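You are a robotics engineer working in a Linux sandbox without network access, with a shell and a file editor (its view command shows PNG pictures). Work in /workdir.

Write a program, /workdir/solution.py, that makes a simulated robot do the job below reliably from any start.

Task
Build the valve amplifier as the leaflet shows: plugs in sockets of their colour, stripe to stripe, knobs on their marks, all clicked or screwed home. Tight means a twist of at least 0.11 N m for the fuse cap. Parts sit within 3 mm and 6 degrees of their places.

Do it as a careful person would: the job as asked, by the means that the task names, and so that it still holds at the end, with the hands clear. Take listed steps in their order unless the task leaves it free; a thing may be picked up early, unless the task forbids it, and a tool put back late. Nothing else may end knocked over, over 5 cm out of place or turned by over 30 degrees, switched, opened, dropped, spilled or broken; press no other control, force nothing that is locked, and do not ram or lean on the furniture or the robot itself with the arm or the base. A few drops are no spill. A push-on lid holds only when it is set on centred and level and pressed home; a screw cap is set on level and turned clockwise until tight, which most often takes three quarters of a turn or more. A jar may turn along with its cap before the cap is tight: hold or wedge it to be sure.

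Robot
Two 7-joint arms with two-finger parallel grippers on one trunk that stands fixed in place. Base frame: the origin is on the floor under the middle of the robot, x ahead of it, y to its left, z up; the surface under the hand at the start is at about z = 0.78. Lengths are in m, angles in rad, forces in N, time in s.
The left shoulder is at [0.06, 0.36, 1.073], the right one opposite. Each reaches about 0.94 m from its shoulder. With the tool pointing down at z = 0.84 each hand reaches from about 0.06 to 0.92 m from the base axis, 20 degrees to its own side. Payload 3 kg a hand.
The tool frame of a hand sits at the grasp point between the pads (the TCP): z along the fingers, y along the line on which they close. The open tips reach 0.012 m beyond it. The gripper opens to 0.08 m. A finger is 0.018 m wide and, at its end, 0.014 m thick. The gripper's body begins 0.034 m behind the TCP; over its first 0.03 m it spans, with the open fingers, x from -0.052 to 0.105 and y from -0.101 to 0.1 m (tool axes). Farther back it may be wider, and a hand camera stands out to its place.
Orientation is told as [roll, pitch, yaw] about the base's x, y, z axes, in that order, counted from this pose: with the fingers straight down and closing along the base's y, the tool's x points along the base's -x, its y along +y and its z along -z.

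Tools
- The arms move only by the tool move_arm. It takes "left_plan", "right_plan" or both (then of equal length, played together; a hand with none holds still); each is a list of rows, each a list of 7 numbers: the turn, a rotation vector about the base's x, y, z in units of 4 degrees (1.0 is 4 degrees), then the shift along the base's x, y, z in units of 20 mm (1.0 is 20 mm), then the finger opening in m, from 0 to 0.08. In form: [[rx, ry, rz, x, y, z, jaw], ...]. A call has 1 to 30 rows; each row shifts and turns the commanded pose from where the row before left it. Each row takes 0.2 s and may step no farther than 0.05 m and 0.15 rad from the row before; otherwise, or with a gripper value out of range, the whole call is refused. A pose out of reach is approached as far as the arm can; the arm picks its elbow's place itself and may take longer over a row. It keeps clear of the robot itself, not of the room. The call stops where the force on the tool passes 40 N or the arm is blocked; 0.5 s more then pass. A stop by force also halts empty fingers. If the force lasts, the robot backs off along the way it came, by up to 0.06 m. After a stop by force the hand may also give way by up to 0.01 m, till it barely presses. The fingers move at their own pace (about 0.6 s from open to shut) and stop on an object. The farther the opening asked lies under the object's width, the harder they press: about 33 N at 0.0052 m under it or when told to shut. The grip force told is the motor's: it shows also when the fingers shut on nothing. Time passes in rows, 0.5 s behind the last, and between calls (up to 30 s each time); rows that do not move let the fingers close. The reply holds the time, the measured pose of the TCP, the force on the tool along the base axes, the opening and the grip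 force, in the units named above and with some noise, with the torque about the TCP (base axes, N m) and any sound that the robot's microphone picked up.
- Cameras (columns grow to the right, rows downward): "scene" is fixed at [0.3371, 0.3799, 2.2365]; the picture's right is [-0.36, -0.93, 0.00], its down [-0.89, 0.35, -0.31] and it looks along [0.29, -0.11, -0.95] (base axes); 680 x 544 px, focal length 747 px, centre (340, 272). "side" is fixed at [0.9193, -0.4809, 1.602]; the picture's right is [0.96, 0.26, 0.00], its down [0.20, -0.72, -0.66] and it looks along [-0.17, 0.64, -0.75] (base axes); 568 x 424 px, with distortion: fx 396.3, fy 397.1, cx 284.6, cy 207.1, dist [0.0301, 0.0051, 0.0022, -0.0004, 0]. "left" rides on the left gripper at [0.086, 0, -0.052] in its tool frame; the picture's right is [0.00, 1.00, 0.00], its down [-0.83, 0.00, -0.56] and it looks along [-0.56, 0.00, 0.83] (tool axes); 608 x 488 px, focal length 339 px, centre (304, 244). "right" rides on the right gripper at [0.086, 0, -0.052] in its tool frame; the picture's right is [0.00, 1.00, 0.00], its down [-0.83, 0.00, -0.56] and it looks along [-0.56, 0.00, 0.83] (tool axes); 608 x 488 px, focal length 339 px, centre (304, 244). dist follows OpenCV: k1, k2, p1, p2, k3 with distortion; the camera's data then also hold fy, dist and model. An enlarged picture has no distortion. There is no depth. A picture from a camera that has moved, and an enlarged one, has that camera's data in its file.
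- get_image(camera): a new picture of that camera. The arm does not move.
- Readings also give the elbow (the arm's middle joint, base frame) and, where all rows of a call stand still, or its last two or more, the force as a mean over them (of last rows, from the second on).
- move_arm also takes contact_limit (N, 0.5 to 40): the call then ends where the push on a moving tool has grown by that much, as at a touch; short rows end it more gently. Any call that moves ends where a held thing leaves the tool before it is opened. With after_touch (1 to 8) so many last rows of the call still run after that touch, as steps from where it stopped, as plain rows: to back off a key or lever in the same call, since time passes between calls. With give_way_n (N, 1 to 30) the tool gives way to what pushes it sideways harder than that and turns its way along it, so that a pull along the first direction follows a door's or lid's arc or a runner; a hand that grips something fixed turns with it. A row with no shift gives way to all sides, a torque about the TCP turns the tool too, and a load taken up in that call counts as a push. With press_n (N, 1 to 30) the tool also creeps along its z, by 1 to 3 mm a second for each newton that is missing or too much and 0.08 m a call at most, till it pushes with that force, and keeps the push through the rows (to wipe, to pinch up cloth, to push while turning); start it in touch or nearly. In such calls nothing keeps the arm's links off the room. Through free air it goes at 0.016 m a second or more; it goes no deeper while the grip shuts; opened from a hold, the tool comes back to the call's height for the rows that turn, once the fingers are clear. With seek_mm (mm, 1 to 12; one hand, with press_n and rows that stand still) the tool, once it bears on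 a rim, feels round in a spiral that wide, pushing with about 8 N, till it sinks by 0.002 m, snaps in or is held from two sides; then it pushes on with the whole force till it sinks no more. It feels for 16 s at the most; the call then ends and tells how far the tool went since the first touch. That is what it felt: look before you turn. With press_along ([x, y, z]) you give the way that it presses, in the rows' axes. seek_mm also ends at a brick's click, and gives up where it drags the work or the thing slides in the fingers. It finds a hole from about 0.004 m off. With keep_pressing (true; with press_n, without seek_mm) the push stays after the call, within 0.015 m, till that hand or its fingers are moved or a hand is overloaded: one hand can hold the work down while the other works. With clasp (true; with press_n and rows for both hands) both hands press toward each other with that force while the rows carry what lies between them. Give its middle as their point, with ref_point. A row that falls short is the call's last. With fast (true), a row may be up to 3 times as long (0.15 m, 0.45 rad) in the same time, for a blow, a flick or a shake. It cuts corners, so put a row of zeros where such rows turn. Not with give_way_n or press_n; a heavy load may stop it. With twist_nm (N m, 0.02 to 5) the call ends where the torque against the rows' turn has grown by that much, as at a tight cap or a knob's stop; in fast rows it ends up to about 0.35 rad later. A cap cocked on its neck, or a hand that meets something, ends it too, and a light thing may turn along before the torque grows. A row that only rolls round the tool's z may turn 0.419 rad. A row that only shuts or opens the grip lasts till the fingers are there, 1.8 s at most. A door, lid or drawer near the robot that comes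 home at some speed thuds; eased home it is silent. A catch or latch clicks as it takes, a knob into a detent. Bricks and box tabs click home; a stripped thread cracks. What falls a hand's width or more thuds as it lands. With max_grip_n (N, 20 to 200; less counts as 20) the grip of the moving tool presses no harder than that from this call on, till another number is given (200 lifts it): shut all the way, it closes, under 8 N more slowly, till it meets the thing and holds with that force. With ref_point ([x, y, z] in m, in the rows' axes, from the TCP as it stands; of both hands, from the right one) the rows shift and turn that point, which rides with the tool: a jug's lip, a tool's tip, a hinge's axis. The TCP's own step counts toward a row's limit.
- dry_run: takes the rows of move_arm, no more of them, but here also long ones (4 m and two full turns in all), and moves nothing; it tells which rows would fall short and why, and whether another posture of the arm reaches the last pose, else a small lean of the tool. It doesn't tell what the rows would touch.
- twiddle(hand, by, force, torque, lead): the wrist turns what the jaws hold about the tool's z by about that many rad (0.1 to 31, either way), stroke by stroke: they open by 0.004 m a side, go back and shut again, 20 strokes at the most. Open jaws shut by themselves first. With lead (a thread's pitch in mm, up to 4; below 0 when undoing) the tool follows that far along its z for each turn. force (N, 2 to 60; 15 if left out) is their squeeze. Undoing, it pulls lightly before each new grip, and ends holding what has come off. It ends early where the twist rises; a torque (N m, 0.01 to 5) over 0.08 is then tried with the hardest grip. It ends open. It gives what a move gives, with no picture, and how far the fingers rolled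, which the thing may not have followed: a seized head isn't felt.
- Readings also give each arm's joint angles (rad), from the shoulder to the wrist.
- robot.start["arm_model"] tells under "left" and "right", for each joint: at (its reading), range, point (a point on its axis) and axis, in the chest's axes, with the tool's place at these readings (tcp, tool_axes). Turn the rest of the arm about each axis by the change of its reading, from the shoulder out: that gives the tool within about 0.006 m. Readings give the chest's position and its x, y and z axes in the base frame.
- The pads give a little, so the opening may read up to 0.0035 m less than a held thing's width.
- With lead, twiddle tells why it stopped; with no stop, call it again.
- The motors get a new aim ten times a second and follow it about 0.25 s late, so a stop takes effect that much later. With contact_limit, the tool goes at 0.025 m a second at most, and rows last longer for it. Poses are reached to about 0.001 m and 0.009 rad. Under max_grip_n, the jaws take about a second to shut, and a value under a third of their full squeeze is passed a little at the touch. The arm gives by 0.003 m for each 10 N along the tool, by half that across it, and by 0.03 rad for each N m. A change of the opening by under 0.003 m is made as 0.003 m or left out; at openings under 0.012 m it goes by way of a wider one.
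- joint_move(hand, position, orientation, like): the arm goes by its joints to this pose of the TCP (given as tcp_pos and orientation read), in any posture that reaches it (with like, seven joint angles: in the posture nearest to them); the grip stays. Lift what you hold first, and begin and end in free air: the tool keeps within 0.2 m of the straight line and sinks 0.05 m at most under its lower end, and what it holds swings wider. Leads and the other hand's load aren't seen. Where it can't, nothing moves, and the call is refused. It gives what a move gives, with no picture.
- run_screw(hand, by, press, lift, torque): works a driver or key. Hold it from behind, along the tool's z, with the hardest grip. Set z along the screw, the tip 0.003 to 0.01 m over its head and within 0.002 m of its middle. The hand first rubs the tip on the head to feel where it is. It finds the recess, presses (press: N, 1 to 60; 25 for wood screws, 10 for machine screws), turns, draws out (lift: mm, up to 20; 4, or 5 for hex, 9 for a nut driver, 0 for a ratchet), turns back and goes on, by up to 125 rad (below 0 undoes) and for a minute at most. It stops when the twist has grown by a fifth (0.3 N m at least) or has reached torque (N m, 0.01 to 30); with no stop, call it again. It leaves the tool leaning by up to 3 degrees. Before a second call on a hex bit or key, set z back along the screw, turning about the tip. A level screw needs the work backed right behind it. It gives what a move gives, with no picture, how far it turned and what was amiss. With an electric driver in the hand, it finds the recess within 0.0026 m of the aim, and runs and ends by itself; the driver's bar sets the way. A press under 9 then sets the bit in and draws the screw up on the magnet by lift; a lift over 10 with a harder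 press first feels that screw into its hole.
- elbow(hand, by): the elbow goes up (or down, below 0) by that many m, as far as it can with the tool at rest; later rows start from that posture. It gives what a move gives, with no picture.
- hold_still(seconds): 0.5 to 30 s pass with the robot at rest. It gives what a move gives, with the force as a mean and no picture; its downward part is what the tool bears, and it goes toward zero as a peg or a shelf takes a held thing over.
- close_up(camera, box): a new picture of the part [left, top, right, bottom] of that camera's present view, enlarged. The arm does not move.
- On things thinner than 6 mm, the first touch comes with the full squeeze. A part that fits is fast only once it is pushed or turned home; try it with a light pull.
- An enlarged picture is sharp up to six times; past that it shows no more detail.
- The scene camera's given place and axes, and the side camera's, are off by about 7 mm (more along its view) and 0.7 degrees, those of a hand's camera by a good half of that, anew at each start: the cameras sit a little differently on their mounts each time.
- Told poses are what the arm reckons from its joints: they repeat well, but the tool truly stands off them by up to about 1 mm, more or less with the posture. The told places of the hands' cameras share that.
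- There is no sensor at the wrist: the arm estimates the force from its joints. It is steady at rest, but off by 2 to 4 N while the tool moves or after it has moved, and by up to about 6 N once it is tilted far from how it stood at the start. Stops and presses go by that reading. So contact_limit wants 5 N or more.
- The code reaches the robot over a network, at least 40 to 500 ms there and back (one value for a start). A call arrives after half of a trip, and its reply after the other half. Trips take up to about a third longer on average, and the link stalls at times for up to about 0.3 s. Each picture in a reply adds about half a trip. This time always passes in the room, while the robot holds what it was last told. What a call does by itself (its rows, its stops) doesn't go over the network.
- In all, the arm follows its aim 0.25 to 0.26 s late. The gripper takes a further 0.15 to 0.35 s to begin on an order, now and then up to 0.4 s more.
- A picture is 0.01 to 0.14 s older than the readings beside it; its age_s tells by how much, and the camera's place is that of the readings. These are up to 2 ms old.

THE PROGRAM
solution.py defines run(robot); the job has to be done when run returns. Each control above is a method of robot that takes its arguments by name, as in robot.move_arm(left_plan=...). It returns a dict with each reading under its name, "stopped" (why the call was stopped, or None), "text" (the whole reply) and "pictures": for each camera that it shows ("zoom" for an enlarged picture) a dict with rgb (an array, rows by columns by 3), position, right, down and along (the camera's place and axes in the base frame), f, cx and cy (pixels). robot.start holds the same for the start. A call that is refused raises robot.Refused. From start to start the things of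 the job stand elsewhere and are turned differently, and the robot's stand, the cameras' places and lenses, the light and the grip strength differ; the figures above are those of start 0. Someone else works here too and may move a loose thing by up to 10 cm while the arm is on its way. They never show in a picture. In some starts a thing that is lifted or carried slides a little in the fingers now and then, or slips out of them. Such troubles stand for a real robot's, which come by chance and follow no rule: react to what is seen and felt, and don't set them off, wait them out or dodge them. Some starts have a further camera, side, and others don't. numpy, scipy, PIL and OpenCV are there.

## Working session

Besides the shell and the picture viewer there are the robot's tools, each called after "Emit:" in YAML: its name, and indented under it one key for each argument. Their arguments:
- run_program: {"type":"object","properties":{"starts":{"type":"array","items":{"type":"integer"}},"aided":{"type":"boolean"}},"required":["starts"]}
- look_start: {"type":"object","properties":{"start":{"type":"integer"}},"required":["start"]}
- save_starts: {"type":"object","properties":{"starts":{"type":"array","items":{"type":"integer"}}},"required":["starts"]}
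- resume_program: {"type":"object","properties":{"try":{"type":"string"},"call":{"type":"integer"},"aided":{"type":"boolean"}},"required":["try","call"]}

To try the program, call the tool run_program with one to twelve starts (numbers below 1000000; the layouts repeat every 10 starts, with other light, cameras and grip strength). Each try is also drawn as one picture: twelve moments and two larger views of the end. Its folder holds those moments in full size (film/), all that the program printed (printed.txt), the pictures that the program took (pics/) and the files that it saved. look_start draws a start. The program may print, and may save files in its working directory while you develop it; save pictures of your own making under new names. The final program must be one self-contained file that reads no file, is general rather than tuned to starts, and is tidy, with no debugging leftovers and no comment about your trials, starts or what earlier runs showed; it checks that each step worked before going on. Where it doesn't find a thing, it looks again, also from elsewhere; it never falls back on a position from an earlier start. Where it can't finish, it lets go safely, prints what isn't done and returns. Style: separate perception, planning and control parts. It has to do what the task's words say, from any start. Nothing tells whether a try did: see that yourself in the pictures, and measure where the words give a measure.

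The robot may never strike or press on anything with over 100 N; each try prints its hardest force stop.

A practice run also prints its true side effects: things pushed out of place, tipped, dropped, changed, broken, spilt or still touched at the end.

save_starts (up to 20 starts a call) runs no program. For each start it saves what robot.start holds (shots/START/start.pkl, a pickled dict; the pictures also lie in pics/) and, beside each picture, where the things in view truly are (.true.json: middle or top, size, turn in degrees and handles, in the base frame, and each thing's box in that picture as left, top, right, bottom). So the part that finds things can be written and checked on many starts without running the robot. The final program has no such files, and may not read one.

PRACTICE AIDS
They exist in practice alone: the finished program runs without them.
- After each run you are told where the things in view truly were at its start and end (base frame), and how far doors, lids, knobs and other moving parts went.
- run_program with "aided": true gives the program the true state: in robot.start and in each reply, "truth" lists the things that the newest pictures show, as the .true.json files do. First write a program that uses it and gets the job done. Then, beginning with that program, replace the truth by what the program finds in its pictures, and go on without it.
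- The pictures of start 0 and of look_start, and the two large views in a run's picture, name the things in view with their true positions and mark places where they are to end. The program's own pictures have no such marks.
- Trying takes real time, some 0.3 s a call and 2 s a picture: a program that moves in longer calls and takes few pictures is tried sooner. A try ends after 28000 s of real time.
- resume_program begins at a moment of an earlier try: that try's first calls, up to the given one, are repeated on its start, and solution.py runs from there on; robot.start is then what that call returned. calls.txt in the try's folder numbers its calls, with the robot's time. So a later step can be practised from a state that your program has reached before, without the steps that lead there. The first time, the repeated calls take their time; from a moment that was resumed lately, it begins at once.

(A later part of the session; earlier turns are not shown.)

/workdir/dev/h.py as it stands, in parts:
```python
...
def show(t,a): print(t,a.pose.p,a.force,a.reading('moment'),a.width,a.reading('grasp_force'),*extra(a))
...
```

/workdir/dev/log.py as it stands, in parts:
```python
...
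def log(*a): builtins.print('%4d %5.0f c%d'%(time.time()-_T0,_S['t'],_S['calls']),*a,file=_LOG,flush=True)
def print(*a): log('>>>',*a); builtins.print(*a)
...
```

Emit:
run_program:
  starts: [0,1,6,9]
  aided: true

```text
start 0: the program ran to its end; ended at 2342 s after 1142 calls; force stops 0; side effects: none; picture: runs/018_start0/film.png
truly, at the start (base frame, m): transformer cover middle [0.924, -0.095, 0.814], turned 167.0 degrees; transformer cover middle [0.764, -0.13, 0.814], turned -18.0 degrees; transformer cover middle [0.893, 0.197, 0.814], turned -174.0 degrees; valve shield middle [0.768, -0.056, 0.816], turned 98.0 degrees; valve shield middle [0.579, 0.119, 0.816], turned -125.0 degrees; power valve middle [0.562, 0.277, 0.803], turned 46.0 degrees; power valve middle [0.561, 0.332, 0.803], turned -156.0 degrees; power valve middle [0.65, 0.591, 0.803], turned -21.0 degrees; power valve middle [0.808, 0.582, 0.803], turned 170.0 degrees; rectifier valve middle [0.788, 0.465, 0.809], turned 169.0 degrees; driver valve middle [0.716, 0.567, 0.803], turned 174.0 degrees; driver valve middle [0.555, 0.591, 0.803], turned 108.0 degrees; capacitor can middle [0.655, 0.402, 0.804], turned -139.0 degrees; capacitor can middle [0.537, 0.44, 0.803], turned 73.0 degrees; control knob middle [0.658, -0.016, 0.797], turned 75.0 degrees; control knob middle [0.657, -0.112, 0.797], turned -130.0 degrees
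truly, at the end (base frame, m): transformer cover middle [0.806, 0.322, 0.86], turned 90.0 degrees; transformer cover middle [0.806, 0.189, 0.86], turned 90.0 degrees; transformer cover middle [0.807, 0.057, 0.86], turned 90.0 degrees; valve shield middle [0.666, 0.286, 0.862], turned 58.0 degrees; valve shield middle [0.666, 0.091, 0.862], turned 25.0 degrees; power valve middle [0.599, -0.19, 0.803], turned 135.0 degrees; power valve middle [0.735, 0.055, 0.887], turned -89.0 degrees; power valve middle [0.734, 0.325, 0.887], turned -87.0 degrees; power valve middle [0.734, 0.262, 0.887], turned -90.0 degrees; rectifier valve middle [0.734, 0.19, 0.887], turned -90.0 degrees; driver valve middle [0.667, 0.288, 0.872], turned -89.0 degrees; driver valve middle [0.667, 0.092, 0.871], turned -86.0 degrees; capacitor can middle [0.806, 0.254, 0.876], turned -89.0 degrees; capacitor can middle [0.806, 0.126, 0.876], turned -90.0 degrees; control knob middle [0.66, 0.235, 0.844], turned -88.0 degrees; control knob middle [0.66, 0.19, 0.844], turned -92.0 degrees
Setback: the left arm was stopped on its way.
Setback: the capacitor can seems to have moved.
Setback: the power valve seems to have moved.
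Setback: the power valve seems to have moved.
Setback: the power valve seems to have moved.
Setback: the power valve seems to have moved.
Setback: the control knob does not sit right.
Not done: power valve.

start 1: the program ran to its end; ended at 464 s after 249 calls; force stops 0; side effects: vamp capacitor0 is still touched; picture: runs/018_start1/film.png
truly, at the start (base frame, m): transformer cover middle [0.832, -0.11, 0.814], turned -83.0 degrees; transformer cover middle [0.819, -0.263, 0.814], turned -1.0 degrees; transformer cover middle [0.857, 0.382, 0.814], turned 19.0 degrees; valve shield middle [0.732, -0.11, 0.816], turned -90.0 degrees; valve shield middle [0.549, -0.23, 0.816], turned -167.0 degrees; power valve middle [0.591, 0.179, 0.803], turned -20.0 degrees; power valve middle [0.709, 0.69, 0.795], turned 81.0 degrees; power valve middle [0.842, 0.645, 0.795], turned -152.0 degrees; power valve middle [0.582, 0.298, 0.803], turned -19.0 degrees; rectifier valve middle [0.752, 0.385, 0.842], turned -72.0 degrees; driver valve middle [0.814, 0.494, 0.803], turned 26.0 degrees; driver valve middle [0.572, 0.472, 0.803], turned -78.0 degrees; capacitor can middle [0.728, 0.354, 0.804], turned -110.0 degrees; capacitor can middle [0.531, 0.532, 0.803], turned 129.0 degrees; control knob middle [0.661, -0.114, 0.797], turned 54.0 degrees; control knob middle [0.771, -0.065, 0.797], turned -5.0 degrees
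truly, at the end (base frame, m): transformer cover middle [0.807, 0.14, 0.86], turned 90.0 degrees; transformer cover middle [0.806, 0.008, 0.86], turned -90.0 degrees; transformer cover middle [0.807, 0.273, 0.86], turned 90.0 degrees; valve shield middle [0.732, -0.11, 0.816], turned -90.0 degrees; valve shield middle [0.549, -0.23, 0.816], turned -167.0 degrees; power valve middle [0.591, 0.179, 0.803], turned -20.0 degrees; power valve middle [0.709, 0.69, 0.795], turned 81.0 degrees; power valve middle [0.842, 0.645, 0.795], turned -152.0 degrees; power valve middle [0.582, 0.298, 0.803], turned -19.0 degrees; rectifier valve middle [0.753, 0.526, 0.842], turned -89.0 degrees; driver valve middle [0.814, 0.494, 0.803], turned 26.0 degrees; driver valve middle [0.572, 0.472, 0.803], turned -77.0 degrees; capacitor can middle [0.587, -0.092, 0.879], turned 136.0 degrees; capacitor can middle [0.806, 0.204, 0.876], turned -89.0 degrees; control knob middle [0.661, -0.114, 0.797], turned 54.0 degrees; control knob middle [0.771, -0.065, 0.797], turned -5.0 degrees
note(self.robot.move_arm(**{f"{self.hand}_plan": rows}, **options)):
                 ~~~~~~~~~~~~~~~~~~~^^^^^^^^^^^^^^^^^^^^^^^^^^^^^^^^^^^^^^^^^^
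  File "solution.py", line 2168, in f
    try: o=getattr(s.r,n)(**k)
           ~~~~~~~~~~~~~~^^^^^
           ~~~~~~~~~~~~^^
Refused: row 1 steps farther than a row can; nothing moved

start 6: the program ran to its end; ended at 2125 s after 1081 calls; force stops 0; side effects: none; picture: runs/018_start6/film.png
truly, at the start (base frame, m): transformer cover middle [0.807, -0.159, 0.814], turned -24.0 degrees; transformer cover middle [0.592, -0.229, 0.814], turned -8.0 degrees; transformer cover middle [0.833, 0.352, 0.814], turned 122.0 degrees; valve shield middle [0.728, -0.191, 0.816], turned 96.0 degrees; valve shield middle [0.819, -0.27, 0.816], turned 151.0 degrees; power valve middle [0.525, 0.635, 0.795], turned -62.0 degrees; power valve middle [0.58, 0.081, 0.803], turned -23.0 degrees; power valve middle [0.795, 0.525, 0.803], turned -62.0 degrees; power valve middle [0.822, 0.467, 0.803], turned 106.0 degrees; rectifier valve middle [0.682, 0.295, 0.807], turned 87.0 degrees; driver valve middle [0.545, 0.383, 0.803], turned 137.0 degrees; driver valve middle [0.684, 0.51, 0.803], turned 49.0 degrees; capacitor can middle [0.635, 0.392, 0.804], turned 174.0 degrees; capacitor can middle [0.551, 0.315, 0.803], turned -103.0 degrees; control knob middle [0.657, -0.15, 0.797], turned -60.0 degrees; control knob middle [0.657, -0.212, 0.797], turned -130.0 degrees
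truly, at the end (base frame, m): transformer cover middle [0.807, -0.041, 0.86], turned -90.0 degrees; transformer cover middle [0.806, 0.09, 0.86], turned 90.0 degrees; transformer cover middle [0.807, 0.223, 0.86], turned -90.0 degrees; valve shield middle [0.666, 0.188, 0.862], turned -64.0 degrees; valve shield middle [0.666, -0.007, 0.862], turned -47.0 degrees; power valve middle [0.735, 0.162, 0.887], turned -91.0 degrees; power valve middle [0.735, -0.045, 0.887], turned -85.0 degrees; power valve middle [0.735, 0.225, 0.887], turned -95.0 degrees; power valve middle [0.735, 0.018, 0.887], turned -90.0 degrees; rectifier valve middle [0.734, 0.09, 0.887], turned -89.0 degrees; driver valve middle [0.667, -0.008, 0.871], turned -89.0 degrees; driver valve middle [0.667, 0.188, 0.872], turned -90.0 degrees; capacitor can middle [0.806, 0.154, 0.876], turned -90.0 degrees; capacitor can middle [0.806, 0.026, 0.876], turned -90.0 degrees; control knob middle [0.66, 0.09, 0.844], turned -91.0 degrees; control knob middle [0.66, 0.135, 0.844], turned -87.0 degrees
Setback: a power valve is not where it was.
Setback: a power valve has not been found.
The amplifier is built.

start 9: the program ran to its end; ended at 2200 s after 1075 calls; force stops 0; side effects: none; picture: runs/018_start9/film.png
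truly, at the start (base frame, m): transformer cover middle [0.897, 0.094, 0.814], turned -16.0 degrees; transformer cover middle [0.85, -0.084, 0.814], turned -126.0 degrees; transformer cover middle [0.847, 0.525, 0.814], turned 39.0 degrees; valve shield middle [0.753, 0.044, 0.816], turned 94.0 degrees; valve shield middle [0.758, -0.205, 0.799], turned 6.0 degrees; power valve middle [0.556, 0.756, 0.8], turned -110.0 degrees; power valve middle [0.686, 0.771, 0.795], turned -87.0 degrees; power valve middle [0.611, 0.771, 0.799], turned 33.0 degrees; power valve middle [0.54, 0.508, 0.803], turned 29.0 degrees; rectifier valve middle [0.723, 0.57, 0.807], turned 99.0 degrees; driver valve middle [0.574, 0.342, 0.803], turned -57.0 degrees; driver valve middle [0.842, 0.689, 0.803], turned 4.0 degrees; capacitor can middle [0.675, 0.532, 0.831], turned -68.0 degrees; capacitor can middle [0.882, 0.634, 0.804], turned 19.0 degrees; control knob middle [0.702, 0.064, 0.797], turned 78.0 degrees; control knob middle [0.657, -0.012, 0.797], turned -130.0 degrees
truly, at the end (base frame, m): transformer cover middle [0.807, 0.157, 0.86], turned -90.0 degrees; transformer cover middle [0.807, 0.421, 0.86], turned 90.0 degrees; transformer cover middle [0.806, 0.29, 0.86], turned -90.0 degrees; valve shield middle [0.668, 0.192, 0.862], turned 10.0 degrees; valve shield middle [0.666, 0.387, 0.862], turned 150.0 degrees; power valve middle [0.735, 0.155, 0.887], turned -95.0 degrees; power valve middle [0.734, 0.425, 0.887], turned -90.0 degrees; power valve middle [0.735, 0.218, 0.887], turned -89.0 degrees; power valve middle [0.734, 0.362, 0.887], turned -86.0 degrees; rectifier valve middle [0.735, 0.29, 0.887], turned -91.0 degrees; driver valve middle [0.667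, 0.192, 0.872], turned -89.0 degrees; driver valve middle [0.667, 0.388, 0.872], turned -91.0 degrees; capacitor can middle [0.806, 0.226, 0.876], turned -90.0 degrees; capacitor can middle [0.806, 0.354, 0.876], turned -90.0 degrees; control knob middle [0.66, 0.335, 0.844], turned -85.0 degrees; control knob middle [0.66, 0.245, 0.844], turned -93.0 degrees
Setback: the left arm was stopped on its way.
Setback: the control knob does not sit right.
Setback: the right arm finds no way.
The amplifier is built.
```

```bash
cd /workdir; ls runs | tail -5; cut -c1-170 runs/018_start6/log.txt | grep -v 'lower False\|taken\|examine\|confirm' | awk '/plan /{p=$0;next}{if(p)print p;p="";print}' | sed 's/^ *[0-9]* *//' | cut -c1-165
```

```text
017_start0
018_start0
018_start1
018_start6
018_start9
23 c17 calib left [ 0.3  1.   4.6 -3.   4.3  0.2] [0.7345 0.0913 0.8338] 0.0012 [1.07 1.04 0.89]
51 c34 calib right [ 1.7 -4.5  1.9 -2.6  4.7  0. ] [0.7345 0.0913 0.8338] 0.0012 [1.08 1.04 0.88]
93 c67 search #1 16 60 17s
121 c75 surveyed: missing [] rings 9
128 c79 plan 0s transformer cover [0.833 0.354 0.813] left -> 2 tilt 0/0 cost 0.6 grip [ 0.  0. 43.]
145 c87   held #6 s0.60/0.59 d [ 0.4  0.  -0.2] [ 0.  -0.5  0. ]  ERR [ 0.3  0.5 -0.9] lean 0/0 yaw 0.1 prior ERR [ 0.1  0.5 -0.7] lean 0/0 yaw 0.1
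151 c90   lower True [ 0.2  0.  -0.5] [ 0.1 -0.   0.1] [0.7 1.5 1.3] 0.054
155 c94   SEATED #7 True d0.3/-0.2 s0.61  transformer cover ERR [-0.6  0.3 -0.2] lean 0/0 yaw 0.1
163 c98 plan 0s transformer cover [ 0.593 -0.228  0.813] left -> 0 tilt 10/10 cost 0.8 grip [ 1. -0. 43.]
178 c106   held #10 s0.65/0.65 d [-0.1  0.   0. ] [-0.  -0.5 -0. ]  ERR [-0.2  1.3 -1. ] lean 1/0 yaw -0.0 prior ERR [ 0.1  1.3 -1. ] lean 0/0 yaw 0.0
185 c109   lower True [-0.1 -0.3 -0.4] [ 0.1 -0.5 -0.1] [0.4 1.1 1.7] 0.054
189 c113   SEATED #11 True d0.6/-0.1 s0.64  transformer cover ERR [ 0.5  1.3 -0.2] lean 0/0 yaw 0.1
199 c118 plan 0s transformer cover [ 0.808 -0.158  0.814] right -> 1 tilt 15/15 cost 0.9 grip [ 1. -0. 43.]
213 c126   held #14 s0.66/0.67 d [ 0.   0.  -0.7] [0.2 0.5 0.2]  ERR [1.  1.1 0.5] lean 1/0 yaw 0.6 prior ERR [0.7 1.2 1.2] lean 0/0 yaw 0.3
219 c129   lower True [0.7 0.4 0.2] [ 0. -0. -0.] [ 0.1 -1.1 -1.5] 0.054
223 c133   SEATED #15 True d1.1/-0.4 s0.68  transformer cover ERR [ 0.7  0.3 -0.2] lean 0/0 yaw 0.1
223 c133 == step transformer cover []
233 c138 plan 1s capacitor can [0.635 0.393 0.803] left -> ring tilt 39/50 cost 3.5 grip [ 8.  0. 73.]
251 c146   held #18 s0.65/0.65 d [-0.2 -1.6 -0.4] [-0.4  0.2  0. ]  ERR [ 0.1 -0.5 -0.5] lean 1/1 yaw -77.2 prior ERR [ 0.2  0.9 -0.1] lean 0/1 yaw -77.2
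254 c148   lower True [-0.2  0.4 -0.8] [-0.1  0.  -0.1] [0.6 4.  0.7] 0.0295
279 c164 plan 0s capacitor can [0.601 0.477 0.83 ] left -> 1 tilt 10/10 cost 0.2 grip [-1. -0. 63.]
296 c171   held #21 s0.55/0.56 d [-0.1 -0.5  0.5] [-0.4  0.2  0. ]  ERR [ 0.3  0.9 -1.1] lean 1/0 yaw 0.2 prior ERR [ 0.3  1.1 -1.5] lean 0/0 yaw 0.2
302 c174   lower True [-0.2 -0.   0.6] [-0.2 -0.1  0.1] [-0.1  1.1  2.4] 0.0308
307 c180    ! move_arm heard: snap 
307 c180   push True h-0.7 [-5.5  3.4 23.2]
311 c184   SEATED #22 True d0.4/-0.0 s0.49  capacitor can ERR [ 0.4  1.3 -0.2] lean 0/0 yaw 0.1
329 c190 plan 0s capacitor can [0.551 0.316 0.803] right -> ring tilt 45/50 cost 3.9 grip [ 6. -2. 71.]
346 c198   held #25 s0.74/0.74 d [ 0.8  0.7 -0.1] [ 0.5 -0.5 -0. ]  ERR [1.6 1.4 0.3] lean 1/1 yaw -78.7 prior ERR [1.  1.  0.4] lean 0/1 yaw -78.7
350 c200   lower True [-0.   0.3 -0.5] [ 0.2 -0.1  0.2] [-0.5  0.7 -1. ] 0.0296
371 c213 plan 0s capacitor can [0.6   0.335 0.829] left -> 0 tilt 20/20 cost 0.4 grip [-1.  1. 63.]
383 c220   held #29 s0.59/0.60 d [-0.1  0.3  0.8] [0.4 0.4 0.1] M ERR [ 1.5  0.1 -1.7] lean 1/0 yaw 0.1 prior ERR [ 1.4  0.1 -2.5] lean 0/0 yaw -0.0
389 c223   lower True [ 0.1 -0.4 -0.2] [ 0.1 -0.1 -0.1] [1.5 2.5 0.1] 0.0308
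394 c229    ! move_arm heard: snap 
394 c229   push True h-1.6 [ 2.   1.7 17.9]
398 c233   SEATED #30 True d1.0/-0.4 s0.53 M capacitor can ERR [ 0.6  1.3 -0.2] lean 0/0 yaw 0.1
398 c233 == step capacitor can []
410 c241 plan 0s rectifier valve [0.682 0.295 0.806] left -> mat tilt 21/10 cost 6.9 grip [-12.   4.   3.]
425 c249   held #34 s0.56/0.57 d [-0.1 -1.2  0.2] [ 0.2  0.  -0.1]  ERR [-0.1 -0.  -1.6] lean 90/90 prior ERR [ 0.1  1.2 -1.7] lean 90/90
428 c251   lower True [ 0.   0.7 -4.9] [-0.1 -0.2  0.1] [0.5 3.5 0.8] 0.0295
443 c263 plan 0s rectifier valve [0.86  0.353 0.806] left -> ring tilt 25/70 cost 3.7 grip [-10.   2.  60.]
459 c271   held #38 s0.52/0.53 d [-1.1 -2.4  0.7] [-1.7  0.8 -0. ]  ERR [-1.  -1.7  0.1] lean 2/1 yaw 159.7 prior ERR [-0.4 -0.4 -0.6] lean 0/1 yaw 159.7
464 c274   lower True [ 0.2  1.  -0.7] [0.1 0.1 0. ] [-1.7  2.7 -0.2] 0.0401
481 c284 plan 0s rectifier valve [0.603 0.479 0.843] left -> 0 tilt 0/0 cost 0.0 grip [ 0.  0. 87.]
498 c293   held #41 s0.33/0.40 d [-0.5  0.4 -6.4] [0.3 0.9 0. ]  ERR [ 0.6  0.6 -0.1] lean 1/0 yaw -1.0 prior ERR [0.5 0.4 6.3] lean 0/0 yaw -1.0
503 c297   lower True [ 1.1 -0.2  4.7] [ 0.  -0.  -0.1] [1.1 0.8 1.2] 0.0281
508 c304    ! move_arm heard: snap 
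508 c304   push True h-0.9 [ 1.   0.9 17.6]
512 c308   SEATED #42 True d0.3/-0.0 s0.37  rectifier valve ERR [0.5 1.3 0.8] lean 0/0 yaw -0.9
512 c308 == step rectifier valve []
530 c317 plan 3s power valve [0.822 0.469 0.802] left -> mat tilt 9/14 cost 3.4 grip [-6.  0. 75.]
545 c325   held #46 s0.00/0.00 d [0.4 0.5 0.1] [-0.3 -0.   0.2]  ERR [ 0.1  1.6 -0.3] lean 90/89 prior ERR [-0.2  1.1 -0.2] lean 90/89
548 c327   lower True [ 0.6 -0.3 -1.6] [-0.  -0.1 -0.1] [0.6 1.7 1.8] 0.0283
567 c339 plan 3s power valve [0.853 0.421 0.802] left -> ring tilt 23/70 cost 3.2 grip [-8. -0. 79.]
587 c347   held #50 s0.46/0.48 d [-0.1 -1.6 -0.6] [-0.8  0.   0. ]  ERR [-0.6 -1.2 -0.2] lean 1/1 yaw 90.2 prior ERR [-0.5 -0.2  0.4] lean 0/1 yaw 90.2
591 c349   lower True [-0.1  0.8 -1.2] [0.3 0.  0.1] [-1.1  3.5  1. ] 0.0279
612 c361 plan 0s power valve [0.602 0.48  0.843] left -> 1 tilt 0/0 cost 0.0 grip [ 0.  0. 79.]
626 c368   held #53 s0.36/0.37 d [-0.1  0.4  0.2] [0.5 0.1 0. ]  ERR [-0.2  1.3  0.8] lean 1/0 yaw 0.3 prior ERR [-0.1  1.3  0.6] lean 0/0 yaw 0.3
631 c371   lower True [ 0.3 -0.3  5.7] [ 0.   0.1 -0.1] [0.8 0.1 1.4] 0.0285
636 c378    ! move_arm heard: snap 
636 c378   push True h0.4 [-0.8  2.1 21.2]
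641 c382   SEATED #54 True d0.1/0.0 s0.38  power valve ERR [-0.4  1.3  0.8] lean 0/0 yaw 0.1
641 c382 plan 2s power valve [0.58  0.082 0.8  ] left -> ring tilt 24/70 cost 3.6 grip [-10.  -2.  72.]
658 c390   held #56 s0.44/0.49 d [-0.2 -1.4 -0.8] [-0.6 -0.1  0. ]  ERR [ 0.2  0.6 -0.3] lean 1/6 yaw 105.1 prior ERR [0.5 1.5 0.5] lean 0/6 yaw 105.0
662 c392   lower True [ 0.1 -0.  -0. ] [-0.1  0.2 -0.1] [-3.   2.7  1.4] 0.0279
666 c395 plan 0s power valve [0.601 0.476 0.843] left -> 2 tilt 0/0 cost 0.0 grip [ 0.  0. 79.]
677 c402 >>> Setback: a power valve is not where it was.
719 c437 search #58 16 45 5s
751 c453 surveyed: missing ['power valve'] rings 9
757 c457 plan 1s power valve [0.524 0.635 0.794] left -> ring tilt 29/70 cost 5.9 grip [-11.   4.  40.]
774 c465   held #64 s0.04/0.00 d [ 0.1  1.3 -0. ] [  1.7   0.6 -47.7] M ERR [ 0.2  1.4 -0.1] lean 2/0 yaw 79.8 prior ERR [ 0.2  1.3 -0.1] lean 0/0 yaw 127.4
779 c468   lower True [ 0.8  0.3 -2.2] [-0.  -0.1 -0.1] [-2.  -0.7  3.5] 0.0279
799 c477 plan 0s power valve [0.604 0.407 0.843] left -> 2 tilt 0/0 cost 0.0 grip [ 0.  0. 79.]
809 c485   held #67 s0.32/0.34 d [0.1 0.9 0.1] [ 0.7 -0.1  3.8] M ERR [0.8 1.  0.7] lean 1/0 yaw 1.0 prior ERR [0.8 0.6 0.6] lean 0/0 yaw -2.8
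814 c489   lower True [0.9 0.3 5.5] [-0.   0.1 -0.1] [0.8 1.1 1.5] 0.0293
819 c495    ! move_arm heard: snap 
819 c495   push True h0.1 [-1.9  1.6 17.5]
823 c499   SEATED #68 False d1.4/-7.2 s0.36 M power valve ERR [-0.6  1.3  0.8] lean 0/1 yaw 1.1
845 c514 plan 0s power valve [0.795 0.527 0.802] left -> ring tilt 23/70 cost 6.0 grip [-12.   2.  14.]
863 c522   held #73 s0.34/0.35 d [ 0.2 -0.8  0. ] [-0.4 -0.2  0. ]  ERR [ 0.3  1.7 -0.1] lean 0/0 yaw 80.8 prior ERR [ 0.2  2.2 -0.1] lean 0/0 yaw 80.8
866 c524   lower True [ 0.   0.6 -1.3] [-0.1  0.1  0.1] [-0.1  4.4 -1.4] 0.0295
893 c538 plan 0s power valve [0.602 0.478 0.843] left -> 3 tilt 0/0 cost 0.0 grip [ 0.  0. 79.]
908 c546   held #77 s0.35/0.38 d [ 0.6  1.  -0.1] [ 0.5 -0.3  4.1] M ERR [-0.2  0.6  0.6] lean 1/0 yaw 5.0 prior ERR [-0.6  0.   0.7] lean 0/0 yaw 0.8
913 c550   lower True [0.6 0.1 5.7] [ 0.  -0.1  0.2] [1.3 2.1 1.2] 0.0289
917 c556    ! move_arm heard: snap 
917 c556   push True h0.5 [-2.5  2.9 17.7]
921 c560   SEATED #78 True d1.2/-0.0 s0.39  power valve ERR [-0.6  1.3  0.8] lean 0/0 yaw 5.1
921 c560 >>> Setback: a power valve has not been found.
969 c595 search #79 16 42 5s
980 c599 surveyed: missing [] rings 9
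985 c603 plan 1s power valve [0.644 0.417 0.801] left -> ring tilt 42/50 cost 4.1 grip [-8.  0. 90.]
999 c611   held #83 s0.36/0.45 d [-1.4  2.   0.8] [-2.3  2.  -0.1]  ERR [0.4 2.5 0.1] lean 3/2 yaw -57.9 prior ERR [ 0.3 -1.2 -0.7] lean 0/2 yaw -57.8
1004 c614   lower True [ 0.7  0.2 -0.5] [ 0.1  0.  -0.1] [0.4 2.8 0.1] 0.0283
1018 c624 plan 0s power valve [0.602 0.476 0.844] left -> 0 tilt 10/10 cost 0.4 grip [-0.  1. 71.]
1036 c632   held #86 s0.46/0.47 d [-0.3  0.  -0.6] [ -0.1   0.  -12. ] M ERR [0.2 1.5 1. ] lean 0/0 yaw -7.2 prior ERR [0.5 1.3 1.6] lean 0/0 yaw 4.8
1041 c636   lower True [-0.2 -0.2 10. ] [ 0.1 -0.2  0.2] [1.1 0.1 1.1] 0.0289
1042 c638   held #87 s0.46/0.46 d [-0.2 -0.2  0. ] [-0.2  0.1  0.8] M ERR [-0.4  1.2  0.6] lean 0/0 yaw -6.0 prior ERR [-0.3  1.2  0.6] lean 0/0 yaw -6.8
1046 c641   lower True [ 0.1 -0.3  6.1] [-0.2  0.1 -0.2] [1.1 1.4 0.1] 0.0289
1053 c649    ! move_arm heard: snap 
1053 c649   push True h0.1 [-5.1  3.9 20.9]
1057 c653   SEATED #88 True d0.4/-0.0 s0.35  power valve ERR [-0.3  2.3  0.8] lean 0/1 yaw -4.9
1057 c653 == step power valve []
1067 c657 plan 1s driver valve [0.545 0.385 0.803] left -> ring tilt 22/70 cost 2.0 grip [-3. -0. 33.]
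1083 c666   held #91 s0.32/0.00 d [-0.1 -0.2  0. ] [0.  0.1 0. ]  ERR [-0.3  1.2  0.2] lean 0/0 yaw 100.7 prior ERR [-0.2  1.4  0.2] lean 0/0 yaw 100.7
1087 c668   lower True [-0.4  0.2 -0.8] [-0.   0.   0.1] [-1.7  4.9 -0.7] 0.0268
1104 c678 plan 0s driver valve [0.601 0.476 0.826] left -> 0 tilt 0/0 cost 0.0 grip [ 0.  0. 49.]
1119 c686   held #94 s0.45/0.45 d [-0.6  0.3 -0.2] [ 0.2  0.3 -0. ]  ERR [ 0.2  1.1 -0.4] lean 0/0 yaw 0.3 prior ERR [ 0.6  0.8 -0.2] lean 0/0 yaw 0.3
1123 c689   lower True [ 0.1 -0.   4.7] [-0.  -0.1  0.2] [0.5 1.  0. ] 0.0266
1129 c696    ! move_arm heard: snap 
1129 c696   push True h-1.1 [-1.7  2.7 17.9]
1133 c700   SEATED #95 True d0.6/0.0 s0.43  driver valve ERR [-0.4  1.2  0.8] lean 0/1 yaw -0.9
1141 c704 plan 0s driver valve [0.683 0.511 0.801] left -> ring tilt 26/70 cost 4.5 grip [-12.   2.  56.]
1154 c712   held #98 s0.47/0.48 d [-0.5 -1.2 -0.1] [-0.6  0.4 -0. ]  ERR [-0.1 -1.7 -0.2] lean 1/2 yaw 101.5 prior ERR [ 0.1 -0.8 -0.1] lean 0/2 yaw 101.5
1158 c714   lower True [ 0.5  0.1 -2. ] [ 0.3  0.1 -0.1] [-1.5  4.6 -0.6] 0.026
1180 c726 plan 0s driver valve [0.678 0.48  0.826] left -> 1 tilt 0/0 cost 0.0 grip [ 0.  0. 49.]
1196 c734   held #101 s0.41/0.39 d [-0.2  0.6  0.2] [ 0.6 -0.1 -0. ]  ERR [0.1 0.6 0.1] lean 0/1 yaw 0.2 prior ERR [ 0.3  0.3 -0.1] lean 0/1 yaw 0.2
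1200 c737   lower True [ 0.4 -0.4  4.6] [-0.1 -0.  -0.2] [ 1.8 -0.3  0. ] 0.0266
1204 c742    ! move_arm heard: snap 
1204 c742   push True h-0.6 [-0.6  1.2 14.8]
1208 c746   SEATED #102 True d0.6/0.0 s0.43  driver valve ERR [-0.6  1.2 -0.2] lean 0/1 yaw 0.1
1208 c746 == step driver valve []
1219 c751 plan 1s valve shield [ 0.819 -0.269  0.818] right -> 0 tilt 0/0 cost 0.6 grip [ 0.  0. 49.]
1236 c760   held #105 s0.10/0.17 d [-1.3  0.1 -2.8] [ 0.1  0.2 -0. ]  ERR [ 0.6  0.5 -0.7] lean 0/0 prior ERR [1.8 0.4 2.1] lean 0/0
1245 c764   lower True [ 0.4  0.1 -0.6] [-0.1  0.   0.2] [-0.2 -0.9 -0.7] 0.0367
1249 c768   SEATED #106 True d1.4/-0.0 s0.55  valve shield ERR [ 0.6  0.2 -0.2] lean 0/0
1261 c775 plan 0s valve shield [ 0.729 -0.19   0.816] right -> 1 tilt 15/15 cost 0.9 grip [ 1.  0. 49.]
1280 c784   held #109 s0.37/0.47 d [ 1.5  0.7 -0.7] [-0.   0.4 -0. ]  ERR [1.3 1.8 0.3] lean 0/0 prior ERR [-0.4  1.1  1. ] lean 0/0
1288 c787   lower True [0.7 0.3 0.6] [ 0.  -0.1 -0.1] [ 0.7  0.4 -0.7] 0.0384
1292 c791   SEATED #110 True d0.4/-0.0 s0.61  valve shield ERR [ 0.4  1.2 -0.2] lean 0/0
1292 c791 == step valve shield []
1359 c803 plan 15s control knob [ 0.657 -0.147  0.795] right -> mat tilt 0/0 cost 3.1 grip [ 0.  0. 17.]
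1384 c811   held #115 s0.72/0.00 d [-0.  -0.1  0.7] [ 0.1 -0.2  1.7] M ERR [ 2.1  1.2 -1.8] lean 0/0 yaw 1.0 prior ERR [ 2.1  1.3 -2.4] lean 0/0 yaw -0.7
1390 c814   lower True [ 0.8  0.1 -1.6] [ 0.  -0.3  0.1] [ 0.1 -0.2 -0.4] 0.0217
1416 c823 plan 13s control knob [0.574 0.067 0.796] right -> 0 tilt 45/45 cost 2.5 grip [-6.  0. 20.]
1441 c830   held #118 s0.61/0.65 d [-0.5  0.1 -0.2] [-0.   0.3  0.7] M ERR [ 0.4  0.4 -2.5] lean 0/0 yaw 0.9 prior ERR [ 0.9  0.3 -2.3] lean 0/0 yaw 0.2
1446 c833   lower True [ 0.   0.3 -1.4] [-0.1  0.  -0.1] [0.3 0.2 1.3] 0.0226
1450 c838    ! move_arm heard: snap 
1450 c838   push True h-3.5 [-3.5 -5.1 21.1]
1454 c842   SEATED #119 True d0.5/-0.2 s0.59 M control knob ERR [0.5 1.2 0.3] lean 0/0 yaw 1.1
1454 c842 plan 1s control knob [ 0.823 -0.34   0.796] right -> 1 tilt 10/10 cost 1.0 grip [-1.  1. 20.]
1470 c849   held #121 s0.57/0.59 d [-0.  -0.   1.1] [ 0.1  0.3 -0.6] M  prior 
1478 c852    ! move_arm heard: snap 
1478 c852   lower True [ 0.2 -0.4 -1.8] [ 0.1 -0.2 -0.2] [ 0.1 -0.8 -2.4] 0.0213
1478 c852   push True h-1.8 [ 0.1 -0.8 -2.4]
1483 c856   SEATED #122 True d0.6/-4.6 s0.56 M control knob 
1483 c856 plan 3s control knob [ 0.657 -0.21   0.795] left -> 2 tilt 25/25 cost 1.5 grip [-2. -2. 19.]
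1511 c866   held #124 s0.52/0.57 d [-0.4 -0.3 -0.9] [-0.6  0.8 -1.9] M ERR [-0.   0.3 -2.6] lean 1/0 yaw -2.1 prior ERR [ 0.3  0.5 -1.7] lean 0/0 yaw -0.2
1518 c870   lower True [-0.4 -0.5 -1.3] [-0.   0.1 -0.1] [ 1.   0.8 -0.4] 0.0224
1522 c874    ! move_arm heard: snap 
1522 c874   push True h-2.7 [-5.2  2.7 17.5]
1527 c878   SEATED #125 True d0.3/4.9 s0.49 M control knob ERR [0.5 1.2 0.3] lean 0/0 yaw -2.9
1527 c878 == step control knob []
1540 c884 plan 0s pilot jewel [ 0.581 -0.339  0.795] right -> 0 tilt 5/5 cost 0.9 grip [ 1. -0. 17.]
1554 c892   held #128 s0.56/0.00 d [0.6 0.5 1.1] [-0.2  0.3 -0. ]   prior 
1561 c896   lower True [ 0.2 -0.4  1.7] [ 0.3 -0.2 -0.1] [-0.3 -0.9  0.1] 0.0186
1564 c900    ! move_arm heard: snap 
1564 c900   push True h0.9 [-5.4 -2.5 14.9]
1569 c904   SEATED #129 True d0.8/0.0 s0.56  pilot jewel 
1569 c904 == step pilot jewel []
1577 c909 plan 0s fuse cap [ 0.649 -0.323  0.797] right -> mat tilt 0/0 cost 0.9 grip [ 0.  0. 23.]
1592 c918   held #132 s0.62/0.63 d [ 0.1 -0.   0.4] [-0.2  0.7  0. ]   prior 
1596 c920   lower True [ 0.4  0.1 -0.6] [-0.   0.1 -0.1] [-0.3 -0.3 -1.2] 0.0238
1613 c928 plan 0s fuse cap [0.574 0.001 0.796] left -> 0 tilt 0/0 cost 0.3 grip [ 0.  0. 26.]
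1628 c935   held #135 s0.62/0.63 d [ 0.6 -0.7  0.3] [-0.4 -0.3 -0. ]   prior 
1634 c938   lower True [ 0.3 -0.6  3.7] [-0.  -0.1  0.1] [0.6 1.8 0.5] 0.0238
1640 c940    ! twiddle fingers rolled: 0.279 strokes: 1 
1647 c942    ! twiddle fingers rolled: 0.279 strokes: 1 
1654 c944    ! twiddle fingers rolled: 0.279 strokes: 1 
1661 c946    ! twiddle fingers rolled: 0.279 strokes: 1 
1668 c948    ! twiddle fingers rolled: 0.279 strokes: 1 
1675 c950    ! twiddle fingers rolled: 0.279 strokes: 1 
1682 c952    ! twiddle fingers rolled: 0.279 strokes: 1 
1690 c954    ! twiddle fingers rolled: 0.279 strokes: 1 
1696 c956    ! twiddle fingers rolled: 0.279 strokes: 1 
1703 c958    ! twiddle fingers rolled: 0.279 strokes: 1 
1710 c960    ! twiddle fingers rolled: 0.279 strokes: 1 
1717 c962    ! twiddle fingers rolled: 0.279 strokes: 1 
1724 c964    ! twiddle fingers rolled: 0.279 strokes: 1 
1730 c966    ! twiddle fingers rolled: 0.279 strokes: 1 
1737 c968    ! twiddle fingers rolled: 0.279 strokes: 1 
1744 c970    ! twiddle fingers rolled: 0.279 strokes: 1 
1751 c972    ! twiddle fingers rolled: 0.279 strokes: 1 
1758 c974    ! twiddle fingers rolled: 0.279 strokes: 1 
1765 c976    ! twiddle fingers rolled: 0.279 strokes: 1 
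1772 c978    ! twiddle fingers rolled: 0.279 strokes: 1 
1779 c980    ! twiddle fingers rolled: 0.279 strokes: 1 
1785 c982    ! twiddle fingers rolled: 0.279 strokes: 1 
1792 c984    ! twiddle fingers rolled: 0.279 strokes: 1 
1798 c986    ! twiddle fingers rolled: 0.279 strokes: 1 
1805 c988    ! twiddle fingers rolled: 0.279 strokes: 1 
1812 c990    ! twiddle fingers rolled: 0.279 strokes: 1 
1819 c992    ! twiddle fingers rolled: 0.279 strokes: 1 
1826 c994    ! twiddle fingers rolled: 0.279 strokes: 1 
1833 c996    ! twiddle fingers rolled: 0.279 strokes: 1 
1839 c998    ! twiddle fingers rolled: 0.279 strokes: 1 
1846 c1000    ! twiddle fingers rolled: 0.279 strokes: 1 
1853 c1002    ! twiddle fingers rolled: 0.279 strokes: 1 
1860 c1004    ! twiddle fingers rolled: 0.279 strokes: 1 
1867 c1006    ! twiddle fingers rolled: 0.279 strokes: 1 
1874 c1008    ! twiddle fingers rolled: 0.279 strokes: 1 
1880 c1010    ! twiddle fingers rolled: 0.279 strokes: 1 
1887 c1012    ! twiddle fingers rolled: 0.279 strokes: 1 
1894 c1014    ! twiddle fingers rolled: 0.279 strokes: 1 
1901 c1016    ! twiddle fingers rolled: 0.279 strokes: 1 
1908 c1018    ! twiddle fingers rolled: 0.279 strokes: 1 
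1914 c1020    ! twiddle fingers rolled: 0.279 strokes: 1 
1921 c1022    ! twiddle fingers rolled: 0.279 strokes: 1 
1928 c1024    ! twiddle fingers rolled: 0.279 strokes: 1 
1935 c1026    ! twiddle fingers rolled: 0.279 strokes: 1 
1941 c1028    ! twiddle fingers rolled: 0.279 strokes: 1 
1948 c1030    ! twiddle fingers rolled: 0.279 strokes: 1 
1955 c1032    ! twiddle fingers rolled: 0.279 strokes: 1 
1962 c1034    ! twiddle fingers rolled: 0.279 strokes: 1 
1969 c1036    ! twiddle fingers rolled: 0.279 strokes: 1 
1976 c1038    ! twiddle fingers rolled: 0.279 strokes: 1 
1982 c1040    ! twiddle fingers rolled: 0.279 strokes: 1 
1989 c1042    ! twiddle fingers rolled: 0.279 strokes: 1 
1996 c1044    ! twiddle fingers rolled: 0.279 strokes: 1 
2003 c1046    ! twiddle fingers rolled: 0.279 strokes: 1 
2010 c1048    ! twiddle fingers rolled: 0.279 strokes: 1 
2016 c1050    ! twiddle fingers rolled: 0.279 strokes: 1 
2023 c1052    ! twiddle fingers rolled: 0.279 strokes: 1 
2030 c1054    ! twiddle fingers rolled: 0.279 strokes: 1 
2037 c1056    ! twiddle fingers rolled: 0.279 strokes: 1 
2043 c1058    ! twiddle fingers rolled: 0.279 strokes: 1 
2050 c1060    ! twiddle fingers rolled: 0.279 strokes: 1 
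2056 c1062    ! twiddle fingers rolled: 0.279 strokes: 1 
2063 c1064    ! twiddle fingers rolled: 0.279 strokes: 1 
2070 c1066    ! twiddle fingers rolled: 0.279 strokes: 1 
2077 c1068    ! twiddle fingers rolled: 0.279 strokes: 1 
2083 c1070    ! twiddle fingers rolled: 0.279 strokes: 1 
2090 c1072    ! twiddle fingers rolled: 0.279 strokes: 1 
2104 c1074    ! twiddle fingers rolled: 0.017 strokes: 2 the twist at the wrist rose to the torque asked for
2117 c1076    ! twiddle fingers rolled: 0.035 strokes: 2 the twist at the wrist rose to the torque asked for
2122 c1080   SEATED #136 True d0.3/-0.0 s0.54  fuse cap 
2122 c1080 == step fuse cap []
2125 c1081 >>> The amplifier is built.
2125 c1081 end
```

View /workdir/runs/018_start6/film.png

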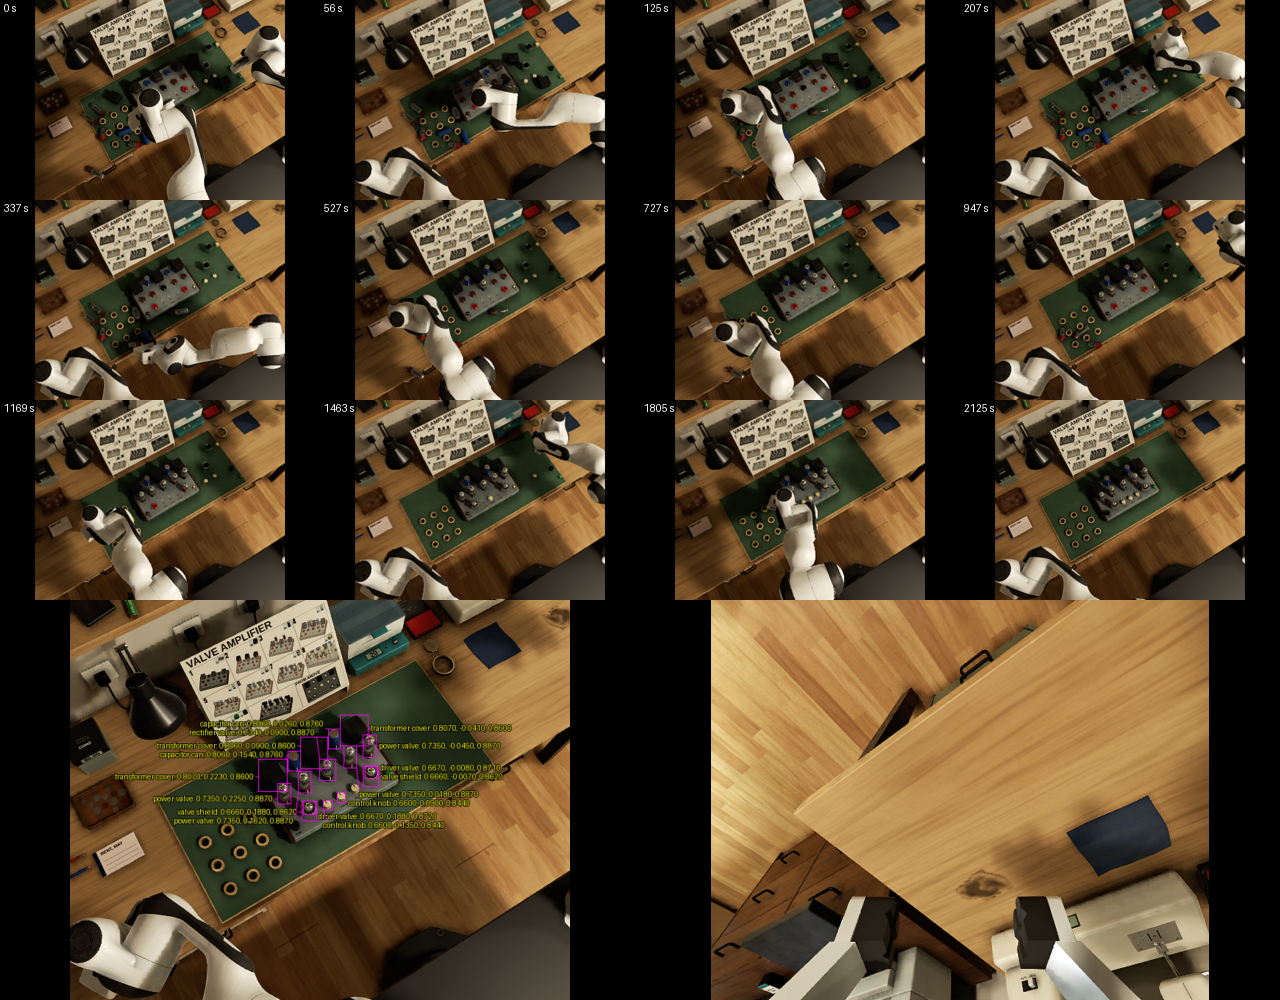

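```bash
cd /workdir && cat > dev/an.py <<'E'
import sys,re,glob
# anomalies in logs
def nums(s): return [float(x) for x in re.findall(r'-?\d+\.?\d*',s)]
ctx=int(sys.argv[2]) if len(sys.argv)>2 else 1
lvl=int(sys.argv[3]) if len(sys.argv)>3 else 1
for f in sorted(glob.glob(f'/workdir/runs/{sys.argv[1]}/log.txt')):
    L=[re.sub(r' +',' ',l.rstrip()).replace('[ ','[') for l in open(f)]; show=set()
    print('#####',f.split('/')[-2],L[-1][:40],'moves',sum(' taken ' in l for l in L))
    for i,l in enumerate(L):
        if '>>>' in l or 'REFUSED' in l or 'Error' in l:
            show|=set(range(i-(ctx if 'built' not in l and 'Not done' not in l else 0),i+1))
        elif ' ! ' in l and 'heard: snap' not in l and 'twiddle' not in l: show.add(i)
        elif lvl:
            if 'SEATED' in l and ' False' in l or 'missing [\'' in l or 'push False' in l: show.add(i)
            m=re.search(r'ERR \[(.*?)\] lean (\d+)/(\d+)( yaw (\S+))?',l)
            if m and 'REJECT' not in l:
                e=nums(m[1]); yaw=abs(float(m[5] or 0))*(' M ' in l or 'SEATED' in l)
                if (max(map(abs,e))>3.2 or abs(int(m[2])-int(m[3]))>3 or yaw>2.6) and (lvl>1 or 'SEATED' in l): show.add(i)
    for i in sorted(show):
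        if i>=0: print(re.sub(r'^ ?\d+ \d+ ','',L[i])[:170])
E
python dev/an.py '018_start[019]' 3 2
```

```text
##### 018_start0 2821 2342 c1142 end moves 36
c107 SEATED #8 False d0.9/-0.1 s0.16 transformer cover
c165 held #19 s0.52/0.58 d [-0.2 0.5 0.4] [0.4 0.1 -0.1] ERR [-4. -0.4 3. ] lean 0/6 yaw -0.2 prior ERR [-3.7 -0.7 2.6] lean 0/6 yaw -0.1
c217 lower False [-0.4 -0. -0.4] [-0. 0.1 -0. ] [-0.3 1. -0.1] 0.049
c218 taken 0.0305 0.031 33.0
c219 ! move_arm stopped in row 6 (left hand): the held thing left the tool; the commanded pose is now the measured one
c219 >>> Setback: the left arm was stopped on its way.
c278 examine #33 2 OK from s0.00 capacitor can [0.599 0.434 0.829] s0.65 M ERR [-0. -0.5 -2.1] lean 0/0 yaw 126.3
c278 plan 0s capacitor can [0.599 0.434 0.829] left -> 1 tilt 0/0 cost 0.0 grip [0. 0. 63.]
c280 confirm #34 False d0.6/-125.3 s0.59 M capacitor can ERR [-0. -0.5 -2.1] lean 0/0 yaw 126.3
c280 >>> Setback: the capacitor can seems to have moved.
c308 SEATED #39 False d0.3/135.0 s0.58 M capacitor can ERR [-0.5 -0.4 -0.6] lean 0/0 yaw -0.9
c470 examine #66 2 OK from s0.53 power valve [0.65 0.591 0.801] s0.65 ERR [-0.3 -0.4 -1.9] lean 90/91
c470 plan 2s power valve [0.65 0.591 0.801] left -> ring tilt 30/60 cost 2.1 grip [-5. 0. 86.]
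c473 confirm #67 False d0.6/0.0 s0.31 power valve ERR [-0.3 -0.4 -1.9] lean 90/91
c473 >>> Setback: the power valve seems to have moved.
c528 SEATED #76 True d0.5/-0.0 s0.37 power valve ERR [-1.6 -0.4 0.4] lean 0/0 yaw -2.9
c541 held #79 s0.24/0.22 d [-0.4 0.1 0. ] [0.2 1.5 -52.8] M ERR [1.2 -1.9 -0.1] lean 1/2 yaw 48.1 prior ERR [0.7 -1.5 -0.1] lean 0/2 yaw 101.0
c606 examine #89 2 OK from s0.65 power valve [0.599 -0.19 0.801] s0.61 ERR [-0.2 -0.3 -2.2] lean 92/90
c606 plan 1s power valve [0.599 -0.19 0.801] left -> ring tilt 22/70 cost 2.2 grip [-6. 0. 78.]
c608 confirm #90 False d0.5/0.0 s0.40 power valve ERR [-0.2 -0.3 -2.2] lean 92/90
c608 >>> Setback: the power valve seems to have moved.
c619 examine #92 2 OK from s0.64 power valve [0.599 -0.19 0.801] s0.61 ERR [-0.1 -0.3 -2.1] lean 92/90
c619 plan 1s power valve [0.599 -0.19 0.801] left -> ring tilt 22/70 cost 2.3 grip [-6. 0. 70.]
c621 confirm #93 False d0.5/0.0 s0.40 power valve ERR [-0.1 -0.3 -2.1] lean 92/90
c621 >>> Setback: the power valve seems to have moved.
c633 examine #95 2 OK from s0.64 power valve [0.599 -0.19 0.801] s0.62 ERR [-0.1 -0.2 -2.2] lean 92/90
c633 plan 1s power valve [0.599 -0.19 0.801] left -> ring tilt 22/70 cost 2.5 grip [-6. 0. 62.]
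c635 confirm #96 False d0.5/0.0 s0.39 power valve ERR [-0.1 -0.2 -2.2] lean 92/90
c635 >>> Setback: the power valve seems to have moved.
c703 SEATED #107 True d0.4/0.0 s0.45 driver valve ERR [-1.3 -0.5 0.4] lean 0/1 yaw -2.9
c906 push True h-2.5 [-7.4 5.1 21.8]
c910 SEATED #140 False d0.5/5.1 s0.52 M control knob ERR [-0.5 -0.5 -0.1] lean 0/0 yaw -5.9
c915 examine #141 2 OK from s0.00 control knob [0.661 0.235 0.841] s0.55 M ERR [0.9 0.3 -2.8] lean 0/0 yaw 0.2
c915 >>> Setback: the control knob does not sit right.
c922 ! move_arm heard: pop
c1142 >>> Not done: power valve.
##### 018_start1  471 463 c248 end moves 8
c245 taken 0.0296 0.031 32.2
c247 held #33 s0.68/0.68 d [-0.2 -0.1 -0.5] [-114.4 -114.6 1.1] M ERR [-0.9 -1.1 -0.5] lean 89/90 prior ERR [-0.6 -1. -0.4] lean 90/90
c248 ! move_arm left hand out of reach, approached as far as the arm can: row 8 (row 8: the arm is stretched; short by 0.008 m and 0.07 rad)
c248 REFUSED move_arm row 1 steps farther than a row can; nothing moved
##### 018_start9 2597 2200 c1075 end moves 34
c280 held #40 s0.00/0.04 d [0.3 -4.5 2. ] [-4.1 -0.4 -0. ] ERR [-0.4 -2.1 1.5] lean 4/0 yaw 145.8 prior ERR [-0.4 -0.6 -0.4] lean 0/0 yaw 145.8
c337 examine #49 2 OK from s0.00 power valve [0.677 0.677 0.845] s0.51 M ERR [0.1 -0.4 2.8] lean 0/0 yaw 4.4
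c345 held #51 s0.42/0.42 d [-0.3 0.4 0.4] [0.3 0. -0. ] ERR [0.7 -0.4 3.5] lean 0/0 yaw 4.1 prior ERR [1. -0.6 3.1] lean 0/0 yaw 4.1
c358 SEATED #52 True d0.2/-0.0 s0.45 power valve ERR [-1. -0.8 1.5] lean 0/1 yaw 5.0
c469 SEATED #70 True d0.2/0.0 s0.43 power valve ERR [-0.9 -0.8 0.5] lean 0/1 yaw -3.0
c498 lower False [0.1 0.3 0.3] [-0.1 -0.1 0.1] [-1.7 -2.2 0.6] 0.047
c499 taken 0.0288 0.029 32.8
c500 ! move_arm stopped in row 5 (left hand): the held thing left the tool; the commanded pose is now the measured one
c500 >>> Setback: the left arm was stopped on its way.
c555 examine #79 3 OK from s0.43 power valve [0.602 0.603 0.846] s0.44 M ERR [-0. 0.1 3.5] lean 0/0 yaw 0.7
c557 confirm #80 True d0.8/0.0 s0.44 power valve ERR [-0. 0.1 3.5] lean 0/0 yaw 0.7
c700 held #103 s0.14/0.14 d [-0.1 0.5 -0.1] [0.2 -0. -0. ] ERR [0.4 -0.4 0.4] lean 0/179 prior ERR [0.5 -0.8 0.5] lean 0/179
c711 examine #104 2 OK from s0.00 valve shield [0.605 0.002 0.818] s0.59 ERR [-0.3 -0.1 2.4] lean 0/180
c713 confirm #105 True d0.6/0.0 s0.69 valve shield ERR [-0.3 -0.1 2.4] lean 0/180
c720 held #106 s0.13/0.13 d [0.6 0.1 -1.2] [0.1 -0.6 0. ] ERR [-0.7 -0.5 1.5] lean 1/180 prior ERR [-0.9 -0.6 2.7] lean 0/180
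c727 SEATED #107 True d0.4/0.0 s0.48 valve shield ERR [0.1 0.2 0.5] lean 0/180
c787 push False h4.7 [3.5 -0.6 -0.3]
c799 push True h-7.0 [-14.4 -14.4 30.8]
c803 SEATED #116 False d0.5/-11.5 s0.65 M control knob
c808 examine #117 2 OK from s0.00 control knob [0.66 0.29 0.843] s0.67 M
c808 >>> Setback: the control knob does not sit right.
c815 ! move_arm heard: pop
c826 push True h-1.7 [-4.5 -5.4 24.1]
c830 SEATED #120 True d0.5/-1.8 s0.55 M control knob
c830 plan 9s control knob [0.657 -0.013 0.796] left -> 1 tilt 10/10 cost 1.6 grip [-1. 1. 20.]
c830 >>> Setback: the right arm finds no way.
c892 SEATED #126 True d0.6/-2.2 s0.61 M control knob ERR [0. -0.8 1. ] lean 0/0 yaw 3.0
c902 held #128 s0.70/0.72 d [0.5 -0.7 -0.7] [0.1 0. 0.7] M ERR [-0.2 -0.6 0.3] lean 0/0 yaw 2.8 prior ERR [-0.8 0.1 1. ] lean 0/0 yaw 2.0
c932 SEATED #132 True d0.8/4.5 s0.54 M control knob ERR [0.1 -0.8 1. ] lean 0/0 yaw -5.0
c1075 >>> The amplifier is built.
```

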